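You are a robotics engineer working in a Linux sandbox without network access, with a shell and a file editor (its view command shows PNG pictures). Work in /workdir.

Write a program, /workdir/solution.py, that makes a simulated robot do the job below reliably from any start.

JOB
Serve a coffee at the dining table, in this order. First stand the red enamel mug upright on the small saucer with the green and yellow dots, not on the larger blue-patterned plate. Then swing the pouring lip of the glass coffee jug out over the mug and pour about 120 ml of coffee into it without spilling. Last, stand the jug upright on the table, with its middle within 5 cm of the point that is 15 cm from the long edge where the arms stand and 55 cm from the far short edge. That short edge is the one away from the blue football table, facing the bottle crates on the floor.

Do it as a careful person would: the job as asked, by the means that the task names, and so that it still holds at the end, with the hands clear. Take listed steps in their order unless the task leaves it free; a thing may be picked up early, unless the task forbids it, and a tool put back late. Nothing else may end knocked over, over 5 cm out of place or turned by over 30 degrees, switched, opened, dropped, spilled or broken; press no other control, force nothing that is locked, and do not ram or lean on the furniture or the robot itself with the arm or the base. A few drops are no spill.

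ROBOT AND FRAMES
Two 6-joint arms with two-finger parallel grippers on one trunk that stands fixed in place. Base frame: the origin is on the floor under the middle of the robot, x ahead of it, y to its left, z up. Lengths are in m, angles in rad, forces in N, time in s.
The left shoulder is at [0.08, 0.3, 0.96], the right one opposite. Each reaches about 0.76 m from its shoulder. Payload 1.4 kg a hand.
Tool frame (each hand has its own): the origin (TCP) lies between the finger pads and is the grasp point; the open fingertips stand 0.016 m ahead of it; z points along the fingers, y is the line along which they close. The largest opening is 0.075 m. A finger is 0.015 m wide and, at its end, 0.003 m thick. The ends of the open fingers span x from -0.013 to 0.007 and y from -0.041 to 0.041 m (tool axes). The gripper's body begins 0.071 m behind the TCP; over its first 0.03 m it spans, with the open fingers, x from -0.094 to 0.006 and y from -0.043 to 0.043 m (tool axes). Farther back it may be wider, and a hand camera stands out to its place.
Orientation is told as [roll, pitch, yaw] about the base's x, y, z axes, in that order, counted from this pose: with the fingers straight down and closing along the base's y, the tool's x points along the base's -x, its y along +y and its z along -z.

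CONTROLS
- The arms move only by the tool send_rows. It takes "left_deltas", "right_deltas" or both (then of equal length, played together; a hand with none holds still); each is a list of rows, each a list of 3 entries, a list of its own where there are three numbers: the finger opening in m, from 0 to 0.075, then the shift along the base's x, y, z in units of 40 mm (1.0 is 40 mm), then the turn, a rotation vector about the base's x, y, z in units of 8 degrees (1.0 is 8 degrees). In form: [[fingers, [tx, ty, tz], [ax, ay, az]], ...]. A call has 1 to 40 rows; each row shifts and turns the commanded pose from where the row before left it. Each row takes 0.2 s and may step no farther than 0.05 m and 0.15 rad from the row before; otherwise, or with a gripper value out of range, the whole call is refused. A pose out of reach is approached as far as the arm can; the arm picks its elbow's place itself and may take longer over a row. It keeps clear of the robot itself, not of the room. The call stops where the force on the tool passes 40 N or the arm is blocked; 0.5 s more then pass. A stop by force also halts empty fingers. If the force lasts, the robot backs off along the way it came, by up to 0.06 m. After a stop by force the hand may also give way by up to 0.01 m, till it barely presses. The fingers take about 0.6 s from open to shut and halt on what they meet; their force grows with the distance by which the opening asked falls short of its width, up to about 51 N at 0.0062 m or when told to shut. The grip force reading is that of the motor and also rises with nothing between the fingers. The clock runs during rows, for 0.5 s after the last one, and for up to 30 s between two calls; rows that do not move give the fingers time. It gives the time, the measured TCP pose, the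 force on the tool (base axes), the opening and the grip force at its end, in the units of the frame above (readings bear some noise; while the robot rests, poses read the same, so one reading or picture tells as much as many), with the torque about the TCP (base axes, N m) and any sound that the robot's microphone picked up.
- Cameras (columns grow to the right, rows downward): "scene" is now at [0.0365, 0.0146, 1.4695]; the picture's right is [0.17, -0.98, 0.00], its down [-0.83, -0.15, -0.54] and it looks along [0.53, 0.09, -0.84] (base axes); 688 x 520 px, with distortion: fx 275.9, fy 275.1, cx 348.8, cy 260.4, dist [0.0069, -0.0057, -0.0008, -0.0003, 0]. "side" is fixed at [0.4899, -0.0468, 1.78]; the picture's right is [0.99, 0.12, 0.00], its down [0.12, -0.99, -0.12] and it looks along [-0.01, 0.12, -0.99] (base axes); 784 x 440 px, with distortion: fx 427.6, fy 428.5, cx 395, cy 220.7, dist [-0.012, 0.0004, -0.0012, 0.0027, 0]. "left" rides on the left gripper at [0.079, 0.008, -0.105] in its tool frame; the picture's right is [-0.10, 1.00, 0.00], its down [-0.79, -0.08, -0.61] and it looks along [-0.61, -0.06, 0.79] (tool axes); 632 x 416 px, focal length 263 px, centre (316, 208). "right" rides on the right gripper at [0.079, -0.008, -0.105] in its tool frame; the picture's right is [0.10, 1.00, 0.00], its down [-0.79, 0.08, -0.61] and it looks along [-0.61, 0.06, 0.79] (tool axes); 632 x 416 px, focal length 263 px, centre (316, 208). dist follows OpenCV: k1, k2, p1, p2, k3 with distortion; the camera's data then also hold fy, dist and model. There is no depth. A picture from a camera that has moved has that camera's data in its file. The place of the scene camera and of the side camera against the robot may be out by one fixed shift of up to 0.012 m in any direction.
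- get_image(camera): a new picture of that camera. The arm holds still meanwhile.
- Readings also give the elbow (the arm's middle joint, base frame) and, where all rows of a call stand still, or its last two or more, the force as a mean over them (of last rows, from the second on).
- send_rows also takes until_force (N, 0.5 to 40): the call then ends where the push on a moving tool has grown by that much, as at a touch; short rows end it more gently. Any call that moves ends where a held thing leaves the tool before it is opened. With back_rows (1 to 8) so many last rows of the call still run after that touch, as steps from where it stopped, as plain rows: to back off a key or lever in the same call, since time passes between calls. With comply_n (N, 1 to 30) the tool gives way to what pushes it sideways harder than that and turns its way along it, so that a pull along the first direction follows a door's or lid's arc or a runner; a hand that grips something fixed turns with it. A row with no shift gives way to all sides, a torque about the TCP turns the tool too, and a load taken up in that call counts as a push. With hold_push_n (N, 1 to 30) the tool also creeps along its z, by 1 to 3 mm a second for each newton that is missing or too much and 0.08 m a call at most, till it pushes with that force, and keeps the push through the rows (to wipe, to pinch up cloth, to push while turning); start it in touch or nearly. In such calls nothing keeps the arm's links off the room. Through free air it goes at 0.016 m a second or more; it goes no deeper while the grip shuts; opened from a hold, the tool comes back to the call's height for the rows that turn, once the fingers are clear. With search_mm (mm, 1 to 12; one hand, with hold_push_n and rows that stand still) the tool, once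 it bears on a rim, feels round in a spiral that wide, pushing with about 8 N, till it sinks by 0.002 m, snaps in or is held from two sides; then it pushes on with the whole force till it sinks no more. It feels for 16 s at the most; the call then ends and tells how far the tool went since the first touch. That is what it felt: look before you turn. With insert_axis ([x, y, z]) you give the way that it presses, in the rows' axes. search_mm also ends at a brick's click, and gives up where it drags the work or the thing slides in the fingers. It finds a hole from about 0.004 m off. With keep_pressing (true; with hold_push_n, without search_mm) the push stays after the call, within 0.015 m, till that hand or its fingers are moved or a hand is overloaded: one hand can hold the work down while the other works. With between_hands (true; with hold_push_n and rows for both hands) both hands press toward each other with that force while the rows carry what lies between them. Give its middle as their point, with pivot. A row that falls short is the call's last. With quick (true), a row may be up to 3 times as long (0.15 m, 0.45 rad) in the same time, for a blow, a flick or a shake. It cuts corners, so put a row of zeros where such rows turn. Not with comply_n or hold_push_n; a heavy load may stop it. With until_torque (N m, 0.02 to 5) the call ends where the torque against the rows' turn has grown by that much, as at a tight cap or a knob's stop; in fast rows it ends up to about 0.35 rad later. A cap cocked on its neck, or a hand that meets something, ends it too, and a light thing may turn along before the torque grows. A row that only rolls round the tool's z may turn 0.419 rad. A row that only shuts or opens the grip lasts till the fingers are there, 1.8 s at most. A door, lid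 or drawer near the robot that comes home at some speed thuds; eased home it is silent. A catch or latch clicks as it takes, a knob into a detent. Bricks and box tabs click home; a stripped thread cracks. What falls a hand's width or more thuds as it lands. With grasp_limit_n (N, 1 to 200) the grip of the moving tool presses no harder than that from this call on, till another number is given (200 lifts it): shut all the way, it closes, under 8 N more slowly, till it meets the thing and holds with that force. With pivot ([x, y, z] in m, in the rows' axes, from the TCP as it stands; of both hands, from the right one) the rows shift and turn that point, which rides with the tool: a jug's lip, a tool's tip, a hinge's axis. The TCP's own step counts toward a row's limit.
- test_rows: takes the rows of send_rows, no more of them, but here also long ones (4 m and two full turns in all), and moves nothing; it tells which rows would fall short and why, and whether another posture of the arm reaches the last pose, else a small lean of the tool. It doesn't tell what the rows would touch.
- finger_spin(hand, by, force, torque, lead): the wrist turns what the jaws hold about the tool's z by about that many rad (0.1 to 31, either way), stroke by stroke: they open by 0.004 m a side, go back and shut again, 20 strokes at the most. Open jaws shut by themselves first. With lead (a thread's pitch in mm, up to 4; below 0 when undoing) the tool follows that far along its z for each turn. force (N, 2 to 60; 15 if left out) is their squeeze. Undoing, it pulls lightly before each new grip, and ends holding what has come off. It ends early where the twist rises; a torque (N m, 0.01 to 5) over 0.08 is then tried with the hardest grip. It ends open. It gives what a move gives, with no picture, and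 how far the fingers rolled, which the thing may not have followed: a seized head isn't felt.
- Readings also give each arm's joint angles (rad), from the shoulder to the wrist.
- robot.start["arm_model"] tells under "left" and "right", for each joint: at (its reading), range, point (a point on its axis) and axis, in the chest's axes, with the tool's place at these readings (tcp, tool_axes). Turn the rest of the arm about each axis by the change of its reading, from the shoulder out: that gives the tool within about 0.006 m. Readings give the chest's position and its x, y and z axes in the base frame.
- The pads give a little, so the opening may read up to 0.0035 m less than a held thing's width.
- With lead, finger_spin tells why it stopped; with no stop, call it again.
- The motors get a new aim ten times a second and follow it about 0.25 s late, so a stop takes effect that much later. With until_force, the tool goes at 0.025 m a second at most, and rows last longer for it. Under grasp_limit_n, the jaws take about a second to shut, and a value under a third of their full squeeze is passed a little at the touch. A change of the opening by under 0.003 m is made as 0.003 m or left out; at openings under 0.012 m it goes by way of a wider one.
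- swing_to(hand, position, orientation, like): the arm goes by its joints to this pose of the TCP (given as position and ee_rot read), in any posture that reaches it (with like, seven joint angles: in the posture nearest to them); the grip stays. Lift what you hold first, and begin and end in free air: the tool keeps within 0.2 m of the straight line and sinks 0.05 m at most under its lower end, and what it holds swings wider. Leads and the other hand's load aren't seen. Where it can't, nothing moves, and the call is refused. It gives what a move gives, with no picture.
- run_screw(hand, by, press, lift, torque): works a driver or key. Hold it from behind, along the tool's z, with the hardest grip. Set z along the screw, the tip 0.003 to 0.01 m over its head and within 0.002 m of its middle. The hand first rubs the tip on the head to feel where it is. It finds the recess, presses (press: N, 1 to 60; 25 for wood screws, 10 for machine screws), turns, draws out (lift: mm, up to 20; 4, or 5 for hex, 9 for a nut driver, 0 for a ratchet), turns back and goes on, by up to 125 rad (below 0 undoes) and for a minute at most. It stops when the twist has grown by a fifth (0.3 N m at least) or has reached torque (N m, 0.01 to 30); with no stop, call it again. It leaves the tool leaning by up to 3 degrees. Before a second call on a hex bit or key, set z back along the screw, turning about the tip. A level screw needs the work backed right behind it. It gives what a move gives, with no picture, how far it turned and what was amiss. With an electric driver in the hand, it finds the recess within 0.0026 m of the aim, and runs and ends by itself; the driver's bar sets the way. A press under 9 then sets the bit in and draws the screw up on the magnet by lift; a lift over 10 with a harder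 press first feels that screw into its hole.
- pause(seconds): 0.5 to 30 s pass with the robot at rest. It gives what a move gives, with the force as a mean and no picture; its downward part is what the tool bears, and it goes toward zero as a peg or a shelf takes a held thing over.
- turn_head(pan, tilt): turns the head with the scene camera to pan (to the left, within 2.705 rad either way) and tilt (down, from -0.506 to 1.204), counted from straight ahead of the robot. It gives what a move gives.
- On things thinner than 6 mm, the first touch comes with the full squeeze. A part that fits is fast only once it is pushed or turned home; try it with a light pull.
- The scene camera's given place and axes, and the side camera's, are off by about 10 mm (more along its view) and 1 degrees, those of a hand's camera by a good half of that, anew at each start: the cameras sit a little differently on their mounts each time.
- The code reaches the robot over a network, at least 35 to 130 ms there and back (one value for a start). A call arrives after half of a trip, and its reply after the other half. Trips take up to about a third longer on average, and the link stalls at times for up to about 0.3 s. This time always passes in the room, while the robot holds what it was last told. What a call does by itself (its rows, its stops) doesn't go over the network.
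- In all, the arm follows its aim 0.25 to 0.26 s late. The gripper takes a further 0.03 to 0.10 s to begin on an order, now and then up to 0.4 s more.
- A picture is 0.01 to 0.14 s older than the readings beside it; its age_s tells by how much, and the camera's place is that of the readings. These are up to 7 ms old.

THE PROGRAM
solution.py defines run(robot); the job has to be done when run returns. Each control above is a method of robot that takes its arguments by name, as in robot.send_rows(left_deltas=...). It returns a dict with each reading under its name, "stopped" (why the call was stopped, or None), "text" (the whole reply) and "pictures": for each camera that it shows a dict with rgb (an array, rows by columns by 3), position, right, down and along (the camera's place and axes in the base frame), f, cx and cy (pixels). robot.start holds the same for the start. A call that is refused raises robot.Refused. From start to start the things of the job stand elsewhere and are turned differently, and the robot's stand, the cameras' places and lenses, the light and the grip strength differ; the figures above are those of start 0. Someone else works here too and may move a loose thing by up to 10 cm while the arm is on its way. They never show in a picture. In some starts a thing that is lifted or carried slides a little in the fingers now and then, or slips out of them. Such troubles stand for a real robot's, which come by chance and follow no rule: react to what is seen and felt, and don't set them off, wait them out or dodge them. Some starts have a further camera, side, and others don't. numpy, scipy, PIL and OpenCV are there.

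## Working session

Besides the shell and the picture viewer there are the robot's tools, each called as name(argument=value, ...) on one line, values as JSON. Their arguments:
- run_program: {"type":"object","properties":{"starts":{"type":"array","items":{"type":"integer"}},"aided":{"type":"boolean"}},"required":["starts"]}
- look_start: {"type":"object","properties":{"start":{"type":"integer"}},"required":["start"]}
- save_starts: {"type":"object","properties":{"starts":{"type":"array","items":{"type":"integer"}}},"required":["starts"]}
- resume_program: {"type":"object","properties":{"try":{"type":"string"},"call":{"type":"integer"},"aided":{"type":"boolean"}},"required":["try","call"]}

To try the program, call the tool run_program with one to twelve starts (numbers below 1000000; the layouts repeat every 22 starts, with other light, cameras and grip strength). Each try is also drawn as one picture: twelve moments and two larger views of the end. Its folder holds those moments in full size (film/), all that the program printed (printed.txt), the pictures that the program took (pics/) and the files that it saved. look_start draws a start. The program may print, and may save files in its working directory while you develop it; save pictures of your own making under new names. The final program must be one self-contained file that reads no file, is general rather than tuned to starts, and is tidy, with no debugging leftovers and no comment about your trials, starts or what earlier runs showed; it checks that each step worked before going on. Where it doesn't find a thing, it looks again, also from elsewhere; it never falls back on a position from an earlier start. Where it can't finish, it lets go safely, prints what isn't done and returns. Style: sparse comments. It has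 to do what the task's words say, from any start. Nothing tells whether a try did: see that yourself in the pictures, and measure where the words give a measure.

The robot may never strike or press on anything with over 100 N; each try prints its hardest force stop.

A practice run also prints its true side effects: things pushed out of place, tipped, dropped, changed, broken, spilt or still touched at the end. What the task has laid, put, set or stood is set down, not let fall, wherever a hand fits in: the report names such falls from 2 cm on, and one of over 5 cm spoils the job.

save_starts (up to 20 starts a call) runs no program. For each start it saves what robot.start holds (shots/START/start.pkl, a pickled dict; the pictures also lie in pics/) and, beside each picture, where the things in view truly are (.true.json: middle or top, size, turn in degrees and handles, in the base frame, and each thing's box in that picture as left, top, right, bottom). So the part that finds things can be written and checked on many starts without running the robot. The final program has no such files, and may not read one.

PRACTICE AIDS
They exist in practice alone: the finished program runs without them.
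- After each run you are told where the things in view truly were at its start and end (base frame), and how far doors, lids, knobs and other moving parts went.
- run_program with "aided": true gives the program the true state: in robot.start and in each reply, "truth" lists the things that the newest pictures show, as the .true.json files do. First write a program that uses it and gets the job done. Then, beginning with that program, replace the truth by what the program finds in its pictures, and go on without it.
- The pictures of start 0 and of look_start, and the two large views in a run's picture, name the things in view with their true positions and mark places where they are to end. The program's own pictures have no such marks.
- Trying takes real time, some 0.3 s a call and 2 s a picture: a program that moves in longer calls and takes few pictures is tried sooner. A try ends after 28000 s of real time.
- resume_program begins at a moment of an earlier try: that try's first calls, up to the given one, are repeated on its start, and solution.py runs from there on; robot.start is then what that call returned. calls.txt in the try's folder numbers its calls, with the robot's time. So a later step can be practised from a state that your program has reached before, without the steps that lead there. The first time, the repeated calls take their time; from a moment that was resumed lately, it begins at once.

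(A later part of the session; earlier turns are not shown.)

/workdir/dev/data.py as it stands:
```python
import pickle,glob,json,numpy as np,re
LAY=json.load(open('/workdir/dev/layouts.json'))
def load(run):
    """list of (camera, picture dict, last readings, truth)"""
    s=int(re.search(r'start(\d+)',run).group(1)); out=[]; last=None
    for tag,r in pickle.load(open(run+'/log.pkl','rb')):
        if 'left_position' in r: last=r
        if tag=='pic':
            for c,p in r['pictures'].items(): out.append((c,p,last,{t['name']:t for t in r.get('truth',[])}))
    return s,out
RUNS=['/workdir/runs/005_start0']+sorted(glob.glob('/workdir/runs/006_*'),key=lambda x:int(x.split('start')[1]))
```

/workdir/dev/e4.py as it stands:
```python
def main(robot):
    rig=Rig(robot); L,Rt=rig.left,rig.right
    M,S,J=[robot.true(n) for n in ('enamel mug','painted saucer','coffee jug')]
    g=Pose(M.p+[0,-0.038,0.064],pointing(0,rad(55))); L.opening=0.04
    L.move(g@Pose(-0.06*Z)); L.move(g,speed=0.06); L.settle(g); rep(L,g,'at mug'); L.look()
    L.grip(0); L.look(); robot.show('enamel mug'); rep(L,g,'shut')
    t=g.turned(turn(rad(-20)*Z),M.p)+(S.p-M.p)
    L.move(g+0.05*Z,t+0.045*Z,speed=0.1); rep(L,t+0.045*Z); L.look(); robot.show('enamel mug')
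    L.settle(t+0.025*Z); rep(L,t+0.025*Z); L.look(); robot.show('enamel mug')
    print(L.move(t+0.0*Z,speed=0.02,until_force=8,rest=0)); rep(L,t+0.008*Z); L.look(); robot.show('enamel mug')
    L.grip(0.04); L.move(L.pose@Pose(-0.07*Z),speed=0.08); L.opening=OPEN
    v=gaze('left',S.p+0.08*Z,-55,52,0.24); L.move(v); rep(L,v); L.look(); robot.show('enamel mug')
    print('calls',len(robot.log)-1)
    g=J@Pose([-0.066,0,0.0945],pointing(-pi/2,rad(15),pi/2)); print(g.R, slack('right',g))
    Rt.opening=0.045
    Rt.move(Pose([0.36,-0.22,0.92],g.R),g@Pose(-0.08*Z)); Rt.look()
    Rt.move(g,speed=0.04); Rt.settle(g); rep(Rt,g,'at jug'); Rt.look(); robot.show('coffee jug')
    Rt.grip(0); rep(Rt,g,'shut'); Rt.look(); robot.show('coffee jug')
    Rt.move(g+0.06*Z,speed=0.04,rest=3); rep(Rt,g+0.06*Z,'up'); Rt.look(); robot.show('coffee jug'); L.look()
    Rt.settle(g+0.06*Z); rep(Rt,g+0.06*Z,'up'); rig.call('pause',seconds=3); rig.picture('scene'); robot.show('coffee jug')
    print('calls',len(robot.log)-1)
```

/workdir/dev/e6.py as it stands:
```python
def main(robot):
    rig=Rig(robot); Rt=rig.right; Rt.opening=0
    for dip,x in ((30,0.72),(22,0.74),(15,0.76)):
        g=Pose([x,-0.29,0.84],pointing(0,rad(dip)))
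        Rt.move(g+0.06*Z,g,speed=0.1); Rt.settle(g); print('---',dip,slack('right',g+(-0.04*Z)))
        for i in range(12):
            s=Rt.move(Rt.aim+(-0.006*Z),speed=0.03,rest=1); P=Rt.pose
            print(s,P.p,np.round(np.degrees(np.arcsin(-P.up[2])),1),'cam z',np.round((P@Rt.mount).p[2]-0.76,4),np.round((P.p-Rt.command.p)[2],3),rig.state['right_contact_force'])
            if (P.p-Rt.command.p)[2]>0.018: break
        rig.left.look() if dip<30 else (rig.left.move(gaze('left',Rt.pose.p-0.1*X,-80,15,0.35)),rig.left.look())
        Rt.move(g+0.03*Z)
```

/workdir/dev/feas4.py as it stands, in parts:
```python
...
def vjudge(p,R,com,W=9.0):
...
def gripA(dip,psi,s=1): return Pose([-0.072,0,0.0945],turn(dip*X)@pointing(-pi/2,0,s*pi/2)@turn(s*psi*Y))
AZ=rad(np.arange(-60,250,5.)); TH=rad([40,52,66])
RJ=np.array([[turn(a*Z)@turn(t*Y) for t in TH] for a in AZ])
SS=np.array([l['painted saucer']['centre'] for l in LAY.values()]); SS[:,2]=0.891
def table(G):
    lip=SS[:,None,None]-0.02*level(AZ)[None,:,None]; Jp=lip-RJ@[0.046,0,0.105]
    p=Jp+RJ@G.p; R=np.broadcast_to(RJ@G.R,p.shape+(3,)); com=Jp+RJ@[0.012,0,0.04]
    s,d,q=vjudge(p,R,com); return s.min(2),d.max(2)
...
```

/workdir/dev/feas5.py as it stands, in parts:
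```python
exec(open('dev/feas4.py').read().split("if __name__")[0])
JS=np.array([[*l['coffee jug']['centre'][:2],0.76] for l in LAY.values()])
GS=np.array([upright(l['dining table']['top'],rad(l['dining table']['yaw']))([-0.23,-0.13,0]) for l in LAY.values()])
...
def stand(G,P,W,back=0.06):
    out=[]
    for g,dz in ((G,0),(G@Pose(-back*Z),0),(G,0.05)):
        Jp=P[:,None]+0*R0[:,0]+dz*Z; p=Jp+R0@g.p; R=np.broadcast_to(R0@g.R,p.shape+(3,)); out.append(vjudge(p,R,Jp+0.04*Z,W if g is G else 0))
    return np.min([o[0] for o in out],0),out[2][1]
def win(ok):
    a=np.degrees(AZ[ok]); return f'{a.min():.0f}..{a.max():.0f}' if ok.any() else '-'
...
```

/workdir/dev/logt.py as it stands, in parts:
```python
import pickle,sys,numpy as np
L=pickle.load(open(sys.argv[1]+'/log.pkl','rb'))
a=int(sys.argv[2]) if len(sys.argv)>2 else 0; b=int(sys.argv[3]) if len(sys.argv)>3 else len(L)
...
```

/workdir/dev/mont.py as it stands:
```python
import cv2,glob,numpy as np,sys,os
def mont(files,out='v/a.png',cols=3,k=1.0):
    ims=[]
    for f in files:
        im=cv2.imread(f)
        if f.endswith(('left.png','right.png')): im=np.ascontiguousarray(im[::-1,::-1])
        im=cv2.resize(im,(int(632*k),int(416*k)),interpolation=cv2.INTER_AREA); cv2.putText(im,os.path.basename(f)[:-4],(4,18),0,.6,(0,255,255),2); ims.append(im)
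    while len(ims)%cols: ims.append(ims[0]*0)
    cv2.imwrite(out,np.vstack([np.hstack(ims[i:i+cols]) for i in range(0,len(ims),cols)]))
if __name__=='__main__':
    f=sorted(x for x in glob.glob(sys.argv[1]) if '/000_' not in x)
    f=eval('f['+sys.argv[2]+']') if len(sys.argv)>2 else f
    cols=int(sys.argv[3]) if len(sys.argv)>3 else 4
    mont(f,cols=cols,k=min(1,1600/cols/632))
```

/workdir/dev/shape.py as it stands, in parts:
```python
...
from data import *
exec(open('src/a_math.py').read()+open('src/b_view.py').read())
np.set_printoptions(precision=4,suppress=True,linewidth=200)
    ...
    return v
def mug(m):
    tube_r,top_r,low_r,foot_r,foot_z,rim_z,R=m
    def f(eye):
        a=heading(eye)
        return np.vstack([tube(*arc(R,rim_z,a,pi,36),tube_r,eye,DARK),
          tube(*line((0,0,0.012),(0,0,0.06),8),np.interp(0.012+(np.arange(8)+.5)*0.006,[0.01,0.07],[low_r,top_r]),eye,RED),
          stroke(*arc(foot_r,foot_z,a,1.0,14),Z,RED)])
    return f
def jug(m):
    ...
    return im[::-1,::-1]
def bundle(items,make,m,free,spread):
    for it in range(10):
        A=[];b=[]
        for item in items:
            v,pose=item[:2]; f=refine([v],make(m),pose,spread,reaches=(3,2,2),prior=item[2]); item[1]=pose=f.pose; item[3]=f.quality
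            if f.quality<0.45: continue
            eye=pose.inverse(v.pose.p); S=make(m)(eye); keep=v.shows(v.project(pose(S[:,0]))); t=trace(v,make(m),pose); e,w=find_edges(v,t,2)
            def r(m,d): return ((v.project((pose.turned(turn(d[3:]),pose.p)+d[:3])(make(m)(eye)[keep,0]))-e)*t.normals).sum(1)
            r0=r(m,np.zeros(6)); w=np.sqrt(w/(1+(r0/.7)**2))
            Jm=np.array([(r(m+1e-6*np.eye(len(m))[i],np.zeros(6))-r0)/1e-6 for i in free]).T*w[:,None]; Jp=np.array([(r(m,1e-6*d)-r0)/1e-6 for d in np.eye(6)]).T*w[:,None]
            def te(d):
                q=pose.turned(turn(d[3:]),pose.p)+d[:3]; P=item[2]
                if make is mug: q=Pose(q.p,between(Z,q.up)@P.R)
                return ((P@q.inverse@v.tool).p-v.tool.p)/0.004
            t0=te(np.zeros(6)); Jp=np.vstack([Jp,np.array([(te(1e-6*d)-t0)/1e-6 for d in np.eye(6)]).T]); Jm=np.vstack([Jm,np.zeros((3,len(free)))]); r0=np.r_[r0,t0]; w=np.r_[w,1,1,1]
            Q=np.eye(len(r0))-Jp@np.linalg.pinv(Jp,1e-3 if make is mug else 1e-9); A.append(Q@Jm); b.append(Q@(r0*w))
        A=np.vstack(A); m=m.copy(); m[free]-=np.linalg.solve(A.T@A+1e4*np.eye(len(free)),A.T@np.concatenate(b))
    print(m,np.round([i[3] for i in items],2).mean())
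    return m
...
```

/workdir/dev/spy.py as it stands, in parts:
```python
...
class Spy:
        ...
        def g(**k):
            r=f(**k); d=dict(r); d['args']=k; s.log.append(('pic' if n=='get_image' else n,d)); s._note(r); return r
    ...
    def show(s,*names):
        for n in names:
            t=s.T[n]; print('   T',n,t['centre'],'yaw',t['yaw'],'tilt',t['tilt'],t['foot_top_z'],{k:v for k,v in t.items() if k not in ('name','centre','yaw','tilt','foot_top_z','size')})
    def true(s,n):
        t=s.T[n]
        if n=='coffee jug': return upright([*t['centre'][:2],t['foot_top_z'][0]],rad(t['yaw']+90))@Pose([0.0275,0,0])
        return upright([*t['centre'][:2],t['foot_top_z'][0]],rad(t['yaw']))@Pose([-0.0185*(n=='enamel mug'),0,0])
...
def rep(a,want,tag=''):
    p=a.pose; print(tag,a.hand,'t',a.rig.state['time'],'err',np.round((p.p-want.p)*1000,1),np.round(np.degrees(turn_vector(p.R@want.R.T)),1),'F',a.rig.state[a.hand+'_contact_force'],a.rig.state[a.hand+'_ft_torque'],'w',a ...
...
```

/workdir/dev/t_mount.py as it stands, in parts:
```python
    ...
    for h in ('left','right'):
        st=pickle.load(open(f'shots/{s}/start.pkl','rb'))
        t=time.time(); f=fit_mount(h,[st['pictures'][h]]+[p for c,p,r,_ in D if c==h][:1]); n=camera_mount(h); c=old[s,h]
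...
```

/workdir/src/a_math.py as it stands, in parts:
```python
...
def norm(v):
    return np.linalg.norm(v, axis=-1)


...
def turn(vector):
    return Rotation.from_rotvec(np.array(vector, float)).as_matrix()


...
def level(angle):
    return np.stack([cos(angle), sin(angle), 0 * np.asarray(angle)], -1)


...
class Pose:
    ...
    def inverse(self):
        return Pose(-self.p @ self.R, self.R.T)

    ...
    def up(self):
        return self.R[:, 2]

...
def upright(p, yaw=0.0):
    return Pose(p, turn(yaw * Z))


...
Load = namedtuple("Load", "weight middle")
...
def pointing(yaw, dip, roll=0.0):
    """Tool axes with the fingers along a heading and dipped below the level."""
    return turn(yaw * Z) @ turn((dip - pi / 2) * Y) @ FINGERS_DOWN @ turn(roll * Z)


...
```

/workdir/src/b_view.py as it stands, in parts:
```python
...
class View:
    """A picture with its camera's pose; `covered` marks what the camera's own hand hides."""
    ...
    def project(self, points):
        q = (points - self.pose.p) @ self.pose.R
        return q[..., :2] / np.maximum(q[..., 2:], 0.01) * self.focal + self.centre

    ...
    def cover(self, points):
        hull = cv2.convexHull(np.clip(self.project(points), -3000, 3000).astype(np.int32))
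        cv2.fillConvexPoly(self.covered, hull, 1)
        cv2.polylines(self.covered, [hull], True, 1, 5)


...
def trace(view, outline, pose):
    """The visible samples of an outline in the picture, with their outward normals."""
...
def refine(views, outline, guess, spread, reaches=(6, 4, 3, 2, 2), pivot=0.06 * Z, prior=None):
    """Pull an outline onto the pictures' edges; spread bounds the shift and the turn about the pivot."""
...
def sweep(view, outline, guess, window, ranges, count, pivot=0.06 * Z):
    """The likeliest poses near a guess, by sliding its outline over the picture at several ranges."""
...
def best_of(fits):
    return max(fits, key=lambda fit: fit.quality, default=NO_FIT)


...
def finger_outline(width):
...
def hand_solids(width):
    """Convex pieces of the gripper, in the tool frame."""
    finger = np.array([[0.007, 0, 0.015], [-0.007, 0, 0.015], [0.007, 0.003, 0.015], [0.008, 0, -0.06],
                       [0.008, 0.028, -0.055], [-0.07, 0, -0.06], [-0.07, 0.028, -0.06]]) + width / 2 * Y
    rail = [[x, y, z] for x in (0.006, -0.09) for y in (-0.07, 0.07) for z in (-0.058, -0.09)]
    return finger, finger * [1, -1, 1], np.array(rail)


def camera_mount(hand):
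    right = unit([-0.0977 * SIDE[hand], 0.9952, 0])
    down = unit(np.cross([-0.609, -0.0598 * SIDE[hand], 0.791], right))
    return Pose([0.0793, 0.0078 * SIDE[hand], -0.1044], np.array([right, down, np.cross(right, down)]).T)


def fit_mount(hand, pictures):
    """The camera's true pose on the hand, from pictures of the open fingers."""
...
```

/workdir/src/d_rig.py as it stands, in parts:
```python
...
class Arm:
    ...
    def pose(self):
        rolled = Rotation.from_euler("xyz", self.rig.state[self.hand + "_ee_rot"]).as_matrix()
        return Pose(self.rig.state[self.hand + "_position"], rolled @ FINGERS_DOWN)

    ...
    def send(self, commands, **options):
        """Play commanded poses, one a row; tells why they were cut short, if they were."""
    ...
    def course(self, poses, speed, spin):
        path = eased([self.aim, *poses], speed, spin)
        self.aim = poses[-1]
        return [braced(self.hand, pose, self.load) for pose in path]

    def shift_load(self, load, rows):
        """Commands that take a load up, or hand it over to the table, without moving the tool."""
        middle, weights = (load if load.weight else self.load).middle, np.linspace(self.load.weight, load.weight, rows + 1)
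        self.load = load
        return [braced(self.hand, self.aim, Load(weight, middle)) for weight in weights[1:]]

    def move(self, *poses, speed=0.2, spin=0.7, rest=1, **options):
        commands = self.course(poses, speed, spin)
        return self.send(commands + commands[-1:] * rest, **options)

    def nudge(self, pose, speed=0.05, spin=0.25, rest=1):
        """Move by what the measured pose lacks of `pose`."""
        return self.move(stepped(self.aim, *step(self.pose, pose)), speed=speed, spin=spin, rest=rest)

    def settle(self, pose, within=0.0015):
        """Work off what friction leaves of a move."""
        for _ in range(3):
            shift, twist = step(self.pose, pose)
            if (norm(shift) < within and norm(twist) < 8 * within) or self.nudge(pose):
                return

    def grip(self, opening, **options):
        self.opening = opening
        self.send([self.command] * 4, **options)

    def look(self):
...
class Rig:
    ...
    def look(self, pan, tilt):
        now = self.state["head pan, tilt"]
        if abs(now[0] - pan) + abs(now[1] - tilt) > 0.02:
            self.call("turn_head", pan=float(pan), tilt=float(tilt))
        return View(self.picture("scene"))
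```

View /workdir/v/a.png

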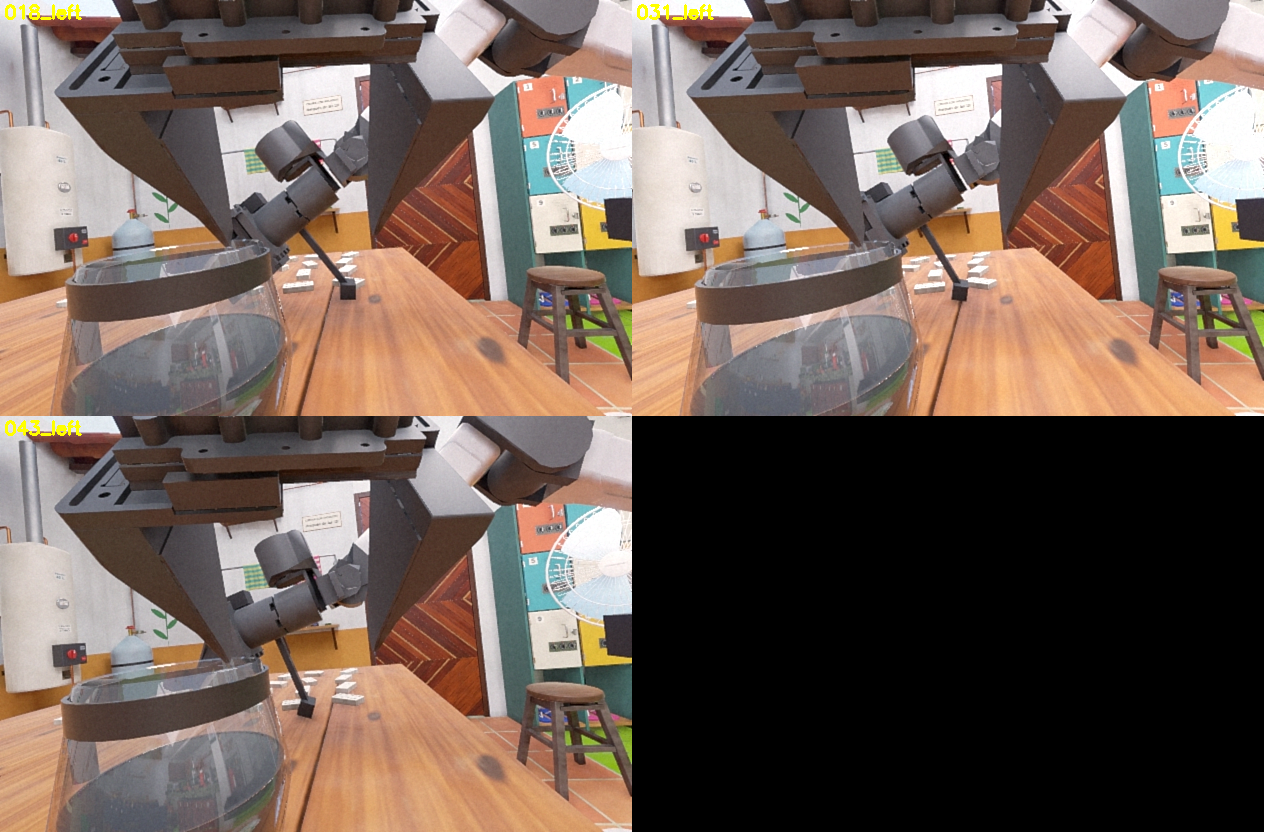

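```bash
cd /workdir && cat > dev/e7.py <<'E'
def pourpose(P,az,th,h=0.045,back=0.02):
    R=turn(az*Z)@turn(th*Y); lip=P+h*Z-back*level(az)
    return Pose(lip-R@[0.046,0,0.105],R)
def dev(a): return round(norm(a.pose.p-a.command.p),3),round(norm(a.rig.state[a.hand+'_contact_force']),1)
def main(robot):
    rig=Rig(robot); L,Rt=rig.left,rig.right
    L.look(); M,J=[robot.true(n) for n in ('enamel mug','coffee jug')]
    G=Pose([-0.102,0,0.040],pointing(-pi/2-rad(10),rad(30))); g=J@G
    Rt.opening=0.05
    print(Rt.move(Pose([0.44,-0.24,0.89],pointing(0,rad(50))),g@Pose(-0.07*Z))); Rt.look()
    Rt.move(g,speed=0.04); Rt.settle(g); rep(Rt,g,'at jug'); Rt.look(); robot.show('coffee jug')
    Rt.grip(0); rep(Rt,g,'shut'); Rt.look(); robot.show('coffee jug')
    load=Load(8.5,G.inverse(0.04*Z)); Rt.aim=Rt.pose; up=g+0.05*Z
    print(Rt.send(Rt.shift_load(load,5)+Rt.course([up],0.05,0.3))); rep(Rt,up,'up'); print(dev(Rt)); Rt.look(); robot.show('coffee jug')
    Rt.settle(up); rep(Rt,up,'up'); print(dev(Rt));  Rt.look(); robot.show('coffee jug')
    az=rad(98); rim=M(0.0805*Z)
    a=pourpose(rim,az,0,0.11,0.1)@G; b=pourpose(rim,az,rad(30),0.065,0.03)@G
    print(Rt.move(a,b,speed=0.08,spin=0.25)); Rt.settle(b,0.003); rep(Rt,b,'30'); print(dev(Rt)); Rt.look(); L.look(); robot.show('coffee jug','enamel mug')
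    print('calls',len(robot.log)-1)
    for th in (40,44,47,50,52,54,56,58,60):
        b=pourpose(rim,az,rad(th),0.045+0.001*max(0,50-th))@G
        s=Rt.nudge(b,spin=0.06,rest=6); rep(Rt,b,f'{th} {s} {dev(Rt)}'); L.look(); robot.show('coffee jug','enamel mug')
        if s: return
    b=pourpose(rim,az,rad(30),0.065,0.03)@G; Rt.move(b,speed=0.08,spin=0.3); L.look(); Rt.move(a,speed=0.08,spin=0.3); L.look()
E
./mk e7
```

```text
(no output)
```

resume_program(try="007_start1", call=17, aided=true)

```text
start 1: the program ran to its end; ended at 88 s after 42 calls; force stops 0; side effects: none; picture: runs/016_start1/film.png
truly, at the start (base frame, m): enamel mug middle [0.534, 0.272, 0.799], turned 64.0 degrees; painted saucer middle [0.551, 0.085, 0.772], turned -96.0 degrees; coffee jug middle [0.558, -0.121, 0.812], turned -1.0 degrees; dining table top [0.9, -0.05, 0.76], turned 0.0 degrees; four-six domino middle [0.623, -0.425, 0.765], turned 146.0 degrees; blank-one domino middle [0.628, -0.506, 0.765], turned -111.0 degrees; six-six domino middle [0.702, -0.414, 0.765], turned -169.0 degrees; one-three domino middle [0.71, -0.498, 0.765], turned 95.0 degrees; green chilli sauce bottle middle [0.781, 0.28, 0.837], turned -90.0 degrees; one-two domino middle [0.636, -0.586, 0.765], turned 72.0 degrees; blank-two domino middle [0.785, -0.418, 0.765], turned 143.0 degrees; blue-rimmed glass middle [0.725, 0.57, 0.818], turned 10.0 degrees; two-five domino middle [0.713, -0.583, 0.765], turned 116.0 degrees
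truly, at the end (base frame, m): enamel mug middle [0.568, 0.093, 0.807], turned 42.0 degrees; painted saucer middle [0.551, 0.085, 0.772], turned -96.0 degrees; coffee jug middle [0.587, -0.127, 0.812], turned 26.0 degrees; dining table top [0.9, -0.05, 0.76], turned 0.0 degrees; palm basket middle [0.781, 0.05, 0.796], turned 0.0 degrees; tostada middle [0.781, 0.05, 0.783], turned 180.0 degrees; tostada middle [0.781, 0.05, 0.779], turned 0.0 degrees; tostada middle [0.781, 0.05, 0.775], turned 36.0 degrees; tostada middle [0.781, 0.05, 0.771], turned -144.0 degrees; tostada middle [0.781, 0.05, 0.767], turned 144.0 degrees; four-six domino middle [0.623, -0.425, 0.765], turned 146.0 degrees; six-six domino middle [0.702, -0.414, 0.765], turned -169.0 degrees; green chilli sauce bottle middle [0.781, 0.28, 0.837], turned -90.0 degrees; blank-two domino middle [0.785, -0.418, 0.765], turned 143.0 degrees; blank-one domino middle [0.628, -0.506, 0.765], turned -111.0 degrees; one-three domino middle [0.71, -0.498, 0.765], turned 95.0 degrees
 0 [0.76, 0.865] {}
   T enamel mug [0.568, 0.093, 0.807] yaw 42.0 tilt 0 [0.768, 0.846] {}
44 None (np.float64(0.004), np.float64(5.9)) right t 60.5 err [-2.5 -2.4  0.3] [-0.2  0.5 -0.9] F [-4.5, -3.7, 1.0] [0.02, 0.01, 0.03] w 0.0 38.3 slack 0.58
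   T coffee jug [0.587, -0.127, 0.812] yaw 26.0 tilt 0 [0.76, 0.865] {}
   T enamel mug [0.568, 0.093, 0.807] yaw 42.0 tilt 0 [0.768, 0.846] {}
47 None (np.float64(0.005), np.float64(5.3)) right t 63.8 err [-1.8 -0.8  0.9] [-0.   0.3 -0.4] F [-3.0, -4.3, 1.0] [0.02, 0.03, 0.08] w 0.0 38.3 slack 0.55
   T coffee jug [0.587, -0.127, 0.812] yaw 26.0 tilt 0 [0.76, 0.865] {}
   T enamel mug [0.568, 0.093, 0.807] yaw 42.0 tilt 0 [0.768, 0.846] {}
50 None (np.float64(0.005), np.float64(2.6)) right t 67.1 err [-0.  -0.   1.8] [-0.3 -0.1 -0.4] F [-0.6, -2.2, 1.3] [0.06, 0.03, -0.01] w 0.0 38.3 slack 0.52
   T coffee jug [0.587, -0.127, 0.812] yaw 26.0 tilt 0 [0.76, 0.865] {}
   T enamel mug [0.568, 0.093, 0.807] yaw 42.0 tilt 0 [0.768, 0.846] {}
52 None (np.float64(0.005), np.float64(4.1)) right t 70.0 err [-0.7 -1.4 -1.3] [-0.2  0.3 -0.2] F [-3.1, -2.5, 1.1] [0.02, 0.05, 0.0] w 0.0 38.8 slack 0.5
   T coffee jug [0.587, -0.127, 0.812] yaw 26.0 tilt 0 [0.76, 0.865] {}
   T enamel mug [0.568, 0.093, 0.807] yaw 42.0 tilt 0 [0.768, 0.846] {}
54 None (np.float64(0.005), np.float64(4.2)) right t 72.7 err [-1.6 -1.  -1.4] [-0.3  0.3 -0.5] F [-3.1, -2.5, 1.2] [0.03, 0.02, -0.01] w 0.0 38.6 slack 0.48
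   T coffee jug [0.587, -0.127, 0.812] yaw 26.0 tilt 0 [0.76, 0.865] {}
   T enamel mug [0.568, 0.093, 0.807] yaw 42.0 tilt 0 [0.768, 0.846] {}
56 None (np.float64(0.004), np.float64(5.1)) right t 75.4 err [-1.3 -0.8 -0.6] [ 0.   0.2 -0.3] F [-3.7, -3.4, 0.9] [-0.01, 0.04, 0.05] w 0.0 38.3 slack 0.46
   T coffee jug [0.587, -0.127, 0.812] yaw 26.0 tilt 0 [0.76, 0.865] {}
   T enamel mug [0.568, 0.093, 0.807] yaw 42.0 tilt 0 [0.768, 0.846] {}
58 None (np.float64(0.005), np.float64(5.2)) right t 78.3 err [-0.9 -0.3  0.5] [ 0.2  0.1 -0.1] F [-3.5, -3.9, 0.2] [0.06, 0.04, 0.05] w 0.0 38.4 slack 0.45
   T coffee jug [0.587, -0.127, 0.812] yaw 26.0 tilt 0 [0.76, 0.865] {}
   T enamel mug [0.568, 0.093, 0.807] yaw 42.0 tilt 0 [0.768, 0.846] {}
60 None (np.float64(0.006), np.float64(3.2)) right t 81.2 err [-0.6 -0.3  2.1] [-0.1 -0.2 -0.4] F [-1.5, -2.5, 1.3] [0.05, 0.0, 0.01] w 0.0 38.2 slack 0.43
   T coffee jug [0.587, -0.127, 0.812] yaw 26.0 tilt 0 [0.76, 0.865] {}
   T enamel mug [0.568, 0.093, 0.807] yaw 42.0 tilt 0 [0.768, 0.846] {}
```

```bash
cd /workdir && head -20 runs/016_start1/printed.txt | cut -c1-220; python3 dev/mont.py 'runs/016_start1/pics/*right.png' :6 3
```

```text
None
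at jug right t 30.1 err [-0.7  0.4  1.1] [ 0.1  0.1 -0. ] F [-6.1, -0.3, 2.8] [0.04, -0.15, -0.02] w 0.05 0.2 slack 0.94
   T coffee jug [0.569, -0.125, 0.812] yaw 11.0 tilt 0 [0.76, 0.865] {}
shut right t 31.8 err [0.7 3.8 0.5] [ 0.7 -0.   0.7] F [-2.9, 0.4, 2.6] [0.01, -0.05, -0.01] w 0.0 38.5 slack 0.94
   T coffee jug [0.57, -0.128, 0.812] yaw 11.0 tilt 0 [0.76, 0.865] {}
None
up right t 34.9 err [30.4 17.  57.7] [  7.2 -11.8  -0.1] F [0.8, 0.4, -3.7] [0.01, -0.07, 0.06] w 0.0 38.5 slack 1.01
(np.float64(0.01), np.float64(3.8))
   T coffee jug [0.587, -0.127, 0.812] yaw 26.0 tilt 0 [0.76, 0.865] {}
up right t 40.0 err [ 0.1 -0.   2.3] [-0.1 -0.3  0.3] F [4.1, 0.8, -2.9] [0.0, 0.03, -0.07] w 0.0 38.7 slack 1.01
(np.float64(0.006), np.float64(5.1))
   T coffee jug [0.587, -0.127, 0.812] yaw 26.0 tilt 0 [0.76, 0.865] {}
None
30 right t 50.4 err [0.1 1.5 3.7] [ 0.8 -0.9  0.1] F [3.9, 2.8, -0.9] [-0.03, -0.05, 0.01] w 0.0 38.5 slack 0.75
(np.float64(0.007), np.float64(4.9))
   T coffee jug [0.587, -0.127, 0.812] yaw 26.0 tilt 0 [0.76, 0.865] {}
   T enamel mug [0.568, 0.093, 0.807] yaw 42.0 tilt 0 [0.768, 0.846] {}
calls 20
40 None (np.float64(0.003), np.float64(4.8)) right t 56.2 err [-6.4 -4.2  5.1] [ 0.5  0.3 -1.9] F [-3.1, -3.6, 0.2] [0.05, -0.02, 0.05] w 0.0 38.7 slack 0.62
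   T coffee jug [0.587, -0.127, 0.812] yaw 26.0 tilt 0 [0.76, 0.865] {}
```

View /workdir/v/a.png

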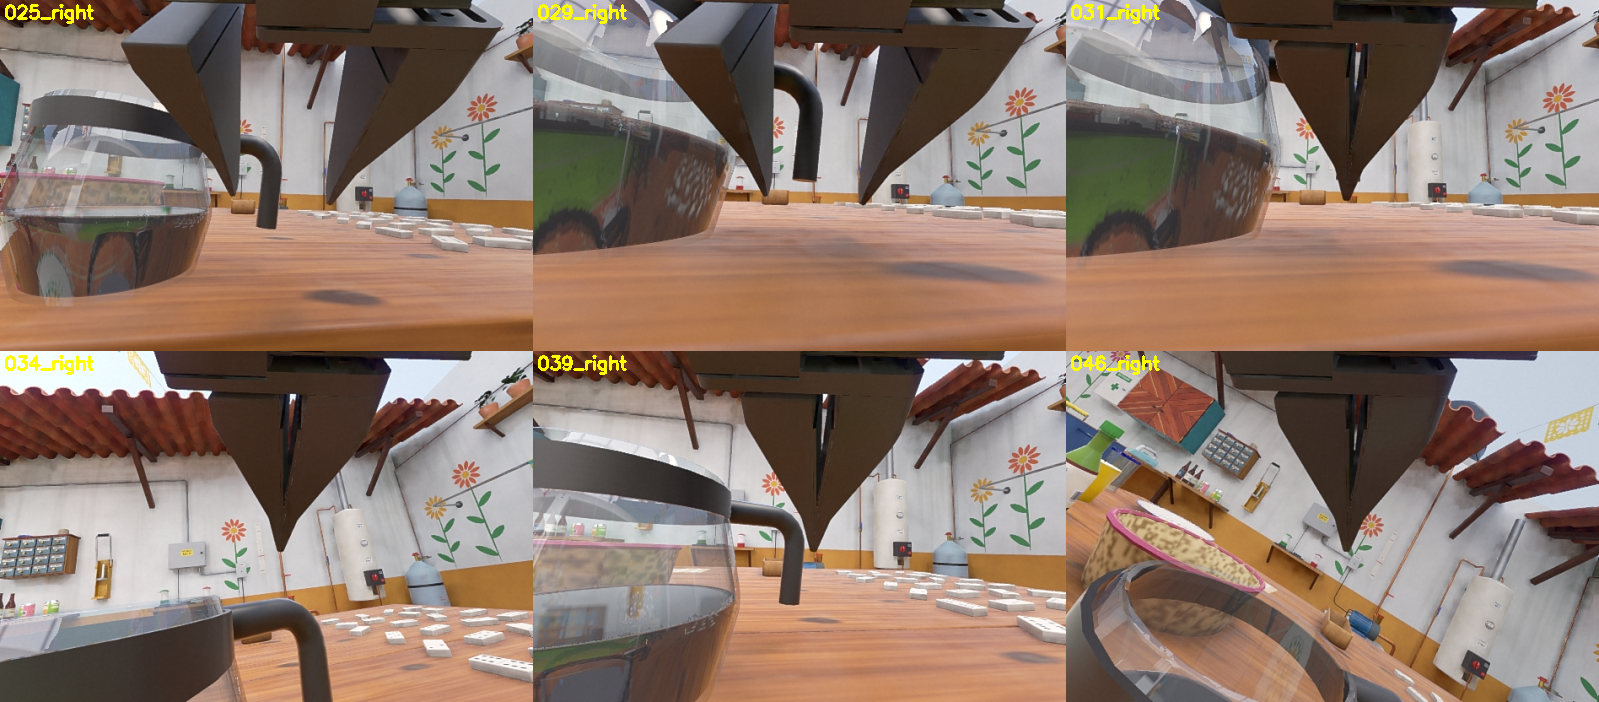

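```bash
cd /workdir && cat > dev/lib.py <<'E'
import sys,time,pickle,json,glob; sys.path.insert(0,'dev')
exec(open('src/a_math.py').read()+open('src/b_view.py').read())
np.set_printoptions(precision=4,suppress=True,linewidth=200)
_s=open('dev/shape.py').read(); exec(_s[_s.index('def mug(m)'):_s.index('def bundle')])
JM=[0.0502,0.0863,0.1013,0.0072,0.0945,0.1019,0.025,0.0457,0.003,0.0559,0.0511,0.1011,0.0071]
MM=[0.0022,0.0397,0.0368,0.0376,0.002,0.0783,0.0394]
def mount_of(s,h): return fit_mount(h,[pickle.load(open(f'shots/{s}/start.pkl','rb'))['pictures'][h]]).pose
def truepose(t):
    if t['name']=='coffee jug': return upright([*t['centre'][:2],t['foot_top_z'][0]],rad(t['yaw']+90))@Pose([0.0275,0,0])
    return upright([*t['centre'][:2],t['foot_top_z'][0]],rad(t['yaw']))@Pose([-0.0185*(t['name']=='enamel mug'),0,0])
def pics(run,cam=None):
    st={};T={};out=[]
    for n,d in pickle.load(open(run+'/log.pkl','rb')):
        for t in d.get('truth') or []: T[t['name']]=t
        if n=='pic':
            c=d['args']['camera']
            if cam in (None,c): out.append((c,d['pictures'][c],dict(st),dict(T)))
        else: st.update(d)
    return out
def hview(h,p,st,mount):
    v=View(p); v.hand=v.pose@camera_mount(h).inverse; v.pose=v.hand@mount
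    for b in hand_solids(st[h+'_width']): v.cover(v.hand(b))
    return v
def overlay(v,items,k=2):
    im=cv2.resize(np.ascontiguousarray(v.rgb.clip(0,255).astype('u1')[:,:,::-1]),None,fx=k,fy=k,interpolation=cv2.INTER_CUBIC)
    for px,col in items:
        for q in px: cv2.circle(im,tuple(np.rint(((np.clip(q,-999,2000)+.5)*k-.5)*16).astype(int)),20,col,-1,cv2.LINE_AA,4)
    return np.ascontiguousarray(im[::-1,::-1])
E
cat > /tmp/d.py <<'E'
exec(open('dev/lib.py').read())
m=mount_of(1,'right'); ims=[]
for c,p,st,T in pics('runs/016_start1','right')[:2]:
    v=hview(c,p,st,m); P=truepose(T['coffee jug']); o=jug(JM)
    f=best_of([refine([v],o,g,[.04]*3+[.1]*3) for g in sweep(v,o,P,50,np.arange(-.03,.031,.01),6)])
    rel=f.pose.inverse@v.hand; print(f.quality,'tool in jug',rel.p,'dir',rel.up,'dip',np.degrees(np.arcsin(-rel.up[2])),'read',(P.inverse@v.hand).p,(P.inverse@v.hand).up)
    print(' rod in tool',v.hand.inverse(f.pose(np.array([[-0.05,0,.0945],[-0.065,0,.0945],[-0.08,0,.0945],[-.102,0,.078],[-.102,0,.025]]))))
    ims.append(overlay(v,[(trace(v,o,f.pose).pixels,(0,255,0)),(v.project(v.hand(finger_outline(st['right_width'])(0)[:,0])),(0,255,255))],1.3))
cv2.imwrite('v/a.png',np.hstack(ims))
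E
python3 /tmp/d.py
```

```text
0.6438985937043092 tool in jug [-0.0985  0.059   0.0666] dir [-0.1536 -0.8265 -0.5416] dip 32.79527102361442 read [-0.0943  0.0636  0.074 ] [-0.1475 -0.8474 -0.51  ]
 rod in tool [[-0.0468  0.0612  0.0262]
 [-0.0491  0.0465  0.0285]
 [-0.0514  0.0319  0.0308]
 [-0.0409  0.0096  0.0432]
 [ 0.0036  0.0071  0.0719]]
0.5055641679300199 tool in jug [-0.1     0.0239  0.0359] dir [-0.2436 -0.7894 -0.5636] dip 34.30187714045756 read [-0.0935  0.027   0.0409] [-0.3243 -0.8015 -0.5025]
 rod in tool [[-0.0516  0.0561 -0.0263]
 [-0.0544  0.0418 -0.0227]
 [-0.0572  0.0276 -0.019 ]
 [-0.0478  0.0063 -0.0044]
 [-0.004   0.0053  0.0255]]
```

View /workdir/v/a.png

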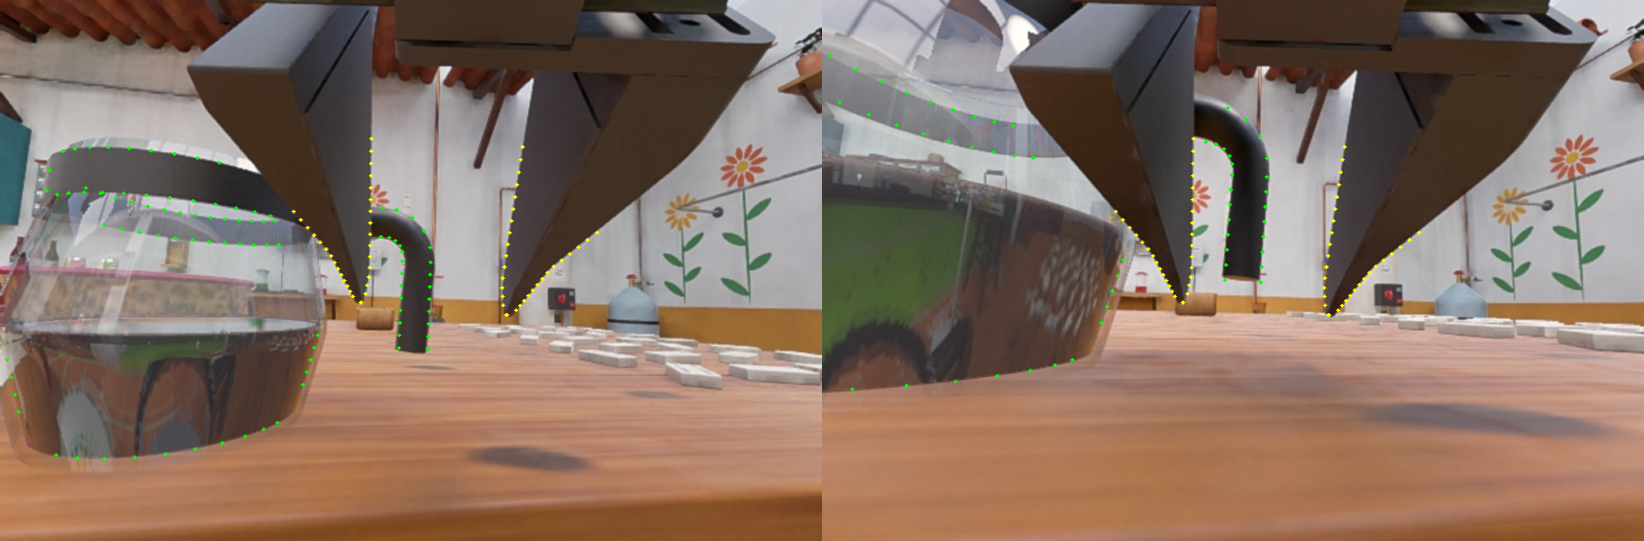

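```bash
cd /workdir && cat > dev/feas6.py <<'E'
src=open('dev/feas5.py').read()
exec(src.split("for name,G in")[0])
def gripF(dip,b): return upright(0*Z,-b)@Pose([-0.048,0,0.09],pointing(-pi/2,dip))
ks=(4,5,9,1,2,0,11,19,20); half=(np.degrees(AZ)>10)&(np.degrees(AZ)<135)
TH=rad([30,48,66]); RJ=np.array([[turn(a*Z)@turn(t*Y) for t in TH] for a in AZ])
for name,G in [(f'A- {d} {p}',gripA(rad(d),rad(p),-1)) for d in (5,12,20) for p in (20,30,40)]+[(f'F {d} {b}',gripF(rad(d),rad(b))) for d in (35,45) for b in (30,-35)]:
    s,d=table(G)
    print(name); print('  pour',*[f'{k}:{win((s[k]>.1)&(d[k]<.074)&half)} ({1000*np.where((s[k]>.1)&half,d[k],1).min():.0f})' for k in ks])
    s,d=stand(G,JS,9); print('  pick',*[f'{k}:{win((s[k]>.1)&(np.degrees(AZ)>-30))}' for k in (4,12,2,1,3,17,19,20)],'fail',((s>.1).sum(1)==0).sum(),end='')
    s,d=stand(G,GS,8); print('  put ',*[f'{k}:{win((s[k]>.1)&(np.degrees(AZ)>-30))}' for k in (0,1,4,2,19,20)],'fail',((s>.1).sum(1)==0).sum())
G=gripA(rad(12),rad(30),-1)
for k,az in ((4,78),(1,68),(0,63),(2,48),(20,45)):
    for th in (0,30,48,66):
        R=turn(rad(az)*Z)@turn(rad(th)*Y); J=Pose(SS[k]+max(0,50-th)*.0014*Z-0.02*level(rad(az))-R@[0.046,0,0.105],R); T=J@G
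        s,d,q=vjudge(T.p,T.R,J([0.012,0,0.04])); print(k,th,np.round(s,2),np.round(d,3),q)
E
python3 dev/feas6.py
```

```text
A- 5 20
  pour 4:- (1000) 5:60..65 (58) 9:60..65 (58) 1:55..65 (55) 2:35..50 (46) 0:50..65 (47) 11:60..75 (44) 19:40..55 (34) 20:35..50 (36)
  pick 4:30..140 12:20..130 2:15..125 1:35..140 3:- 17:- 19:0..100 20:- fail 3  put  0:40..120 1:25..135 4:30..140 2:15..120 19:-5..100 20:15..115 fail 0
A- 5 30
  pour 4:- (76) 5:60..70 (60) 9:60..70 (62) 1:55..65 (55) 2:30..55 (45) 0:45..65 (46) 11:55..80 (43) 19:25..55 (32) 20:25..50 (34)
  pick 4:20..130 12:10..125 2:5..115 1:30..130 3:- 17:- 19:-10..90 20:- fail 3  put  0:30..115 1:15..125 4:20..130 2:10..110 19:-10..90 20:5..105 fail 0
A- 5 40
  pour 4:- (85) 5:60..60 (69) 9:60..60 (71) 1:55..65 (62) 2:30..55 (46) 0:45..70 (46) 11:50..80 (42) 19:20..55 (32) 20:20..50 (34)
  pick 4:10..120 12:5..115 2:0..105 1:20..120 3:- 17:- 19:-20..80 20:- fail 5  put  0:20..110 1:5..115 4:15..120 2:0..100 19:-20..80 20:0..95 fail 0
A- 12 20
  pour 4:80..80 (71) 5:70..75 (62) 9:70..75 (63) 1:65..70 (56) 2:40..60 (46) 0:55..70 (47) 11:65..85 (44) 19:35..60 (32) 20:35..55 (35)
  pick 4:25..130 12:15..120 2:10..115 1:30..130 3:20..110 17:20..105 19:-10..90 20:-5..10 fail 0  put  0:40..120 1:20..125 4:25..130 2:10..110 19:-10..90 20:5..105 fail 0
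A- 12 30
  pour 4:- (80) 5:70..70 (70) 9:70..70 (72) 1:60..70 (58) 2:40..60 (46) 0:50..75 (45) 11:60..85 (43) 19:30..60 (32) 20:30..60 (34)
  pick 4:20..125 12:10..115 2:0..105 1:20..120 3:10..100 17:10..20 19:-15..80 20:-10..75 fail 0  put  0:30..115 1:10..115 4:15..120 2:5..105 19:-20..80 20:0..95 fail 0
A- 12 40
  pour 4:- (89) 5:65..65 (74) 9:- (81) 1:60..65 (67) 2:35..55 (49) 0:50..70 (50) 11:55..80 (44) 19:25..60 (32) 20:25..60 (35)
  pick 4:10..115 12:0..105 2:-5..100 1:15..110 3:5..15 17:5..90 19:-25..75 20:-20..-10 fail 0  put  0:20..110 1:0..105 4:10..110 2:-5..95 19:-25..75 20:-10..85 fail 0
A- 20 20
  pour 4:- (1000) 5:80..80 (71) 9:80..80 (72) 1:70..80 (59) 2:50..65 (48) 0:65..80 (48) 11:70..90 (44) 19:45..65 (34) 20:40..65 (35)
  pick 4:30..125 12:15..115 2:10..105 1:20..120 3:5..100 17:5..100 19:-15..85 20:-20..75 fail 0  put  0:45..120 1:20..115 4:20..120 2:5..105 19:-20..85 20:-5..95 fail 0
A- 20 30
  pour 4:- (88) 5:75..75 (74) 9:- (80) 1:70..75 (67) 2:45..65 (50) 0:60..80 (51) 11:70..95 (48) 19:35..70 (33) 20:35..65 (35)
  pick 4:20..115 12:10..110 2:0..100 1:10..115 3:-5..95 17:-5..90 19:-25..75 20:-30..70 fail 0  put  0:30..110 1:10..110 4:10..115 2:-5..100 19:-25..75 20:-10..90 fail 0
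A- 20 40
  pour 4:- (1000) 5:- (82) 9:- (88) 1:- (76) 2:40..55 (53) 0:55..70 (54) 11:65..85 (51) 19:30..65 (34) 20:30..65 (37)
  pick 4:10..110 12:0..100 2:-10..95 1:10..105 3:0..85 17:-5..85 19:-30..70 20:-25..60 fail 0  put  0:20..105 1:0..100 4:5..105 2:-15..90 19:-30..70 20:-15..80 fail 0
F 35 30
  pour 4:- (75) 5:105..115 (63) 9:110..115 (68) 1:105..115 (61) 2:- (1000) 0:- (1000) 11:- (1000) 19:- (1000) 20:- (1000)
  pick 4:85..155 12:70..155 2:55..160 1:65..200 3:45..200 17:45..195 19:25..160 20:20..175 fail 0  put  0:- 1:70..160 4:65..180 2:50..175 19:25..155 20:40..180 fail 1
F 35 -35
  pour 4:- (1000) 5:- (1000) 9:- (1000) 1:- (1000) 2:80..120 (60) 0:95..130 (61) 11:95..130 (54) 19:50..130 (37) 20:50..130 (39)
  pick 4:20..90 12:5..90 2:-10..95 1:0..135 3:-20..135 17:-20..130 19:-30..95 20:-30..110 fail 0  put  0:- 1:5..95 4:0..115 2:-15..110 19:-30..90 20:-25..115 fail 1
F 45 30
  pour 4:- (1000) 5:115..120 (67) 9:115..120 (68) 1:110..120 (62) 2:95..115 (55) 0:110..130 (55) 11:125..130 (56) 19:- (1000) 20:100..115 (50)
  pick 4:110..120 12:85..130 2:65..145 1:60..195 3:40..200 17:40..200 19:25..150 20:15..175 fail 0  put  0:- 1:80..145 4:70..170 2:45..165 19:25..150 20:35..175 fail 1
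F 45 -35
  pour 4:- (1000) 5:- (1000) 9:- (1000) 1:- (1000) 2:100..120 (58) 0:115..130 (58) 11:115..130 (53) 19:65..130 (35) 20:65..130 (37)
  pick 4:45..55 12:20..65 2:0..80 1:-5..130 3:-25..135 17:-25..135 19:-30..85 20:-30..110 fail 0  put  0:- 1:15..80 4:5..105 2:-20..100 19:-30..85 20:-30..110 fail 1
4 0 0.59 0.09 [ 0.89   0.649  1.899 -0.764  2.126 -1.351]
4 30 0.45 0.078 [ 0.923  0.647  1.619 -0.151  2.241 -1.596]
4 48 0.33 0.07 [ 0.955  0.783  1.289  0.257  2.344 -1.706]
4 66 0.07 0.066 [ 0.989  1.113  0.558  0.894  2.457 -1.781]
1 0 0.49 0.078 [ 0.793  0.508  2.15  -0.863  2.202 -1.331]
1 30 0.51 0.067 [ 0.824  0.481  1.881 -0.213  2.305 -1.543]
1 48 0.41 0.061 [ 0.854  0.601  1.587  0.194  2.396 -1.632]
1 66 0.35 0.057 [ 0.884  0.819  1.094  0.729  2.493 -1.683]
0 0 0.43 0.063 [ 0.836  0.35   2.407 -0.936  2.329 -1.291]
0 30 0.61 0.054 [ 0.86   0.3    2.128 -0.208  2.406 -1.442]
0 48 0.54 0.05 [ 0.883  0.422  1.846  0.219  2.472 -1.496]
0 66 0.45 0.048 [ 0.905  0.619  1.416  0.743  2.539 -1.515]
2 0 0.44 0.062 [ 0.592  0.347  2.41  -0.931  2.347 -1.284]
2 30 0.62 0.053 [ 0.615  0.298  2.128 -0.194  2.42  -1.427]
2 48 0.53 0.049 [ 0.636  0.422  1.843  0.237  2.481 -1.476]
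2 66 0.45 0.048 [ 0.657  0.622  1.409  0.765  2.543 -1.492]
20 0 0.2 0.048 [ 0.6    0.015  2.848 -1.022  2.405 -1.262]
20 30 0.5 0.042 [ 0.625 -0.086  2.551 -0.187  2.468 -1.366]
20 48 0.49 0.038 [ 0.646  0.057  2.296  0.216  2.516 -1.391]
20 66 0.43 0.037 [ 0.665  0.248  1.947  0.687  2.561 -1.389]
```

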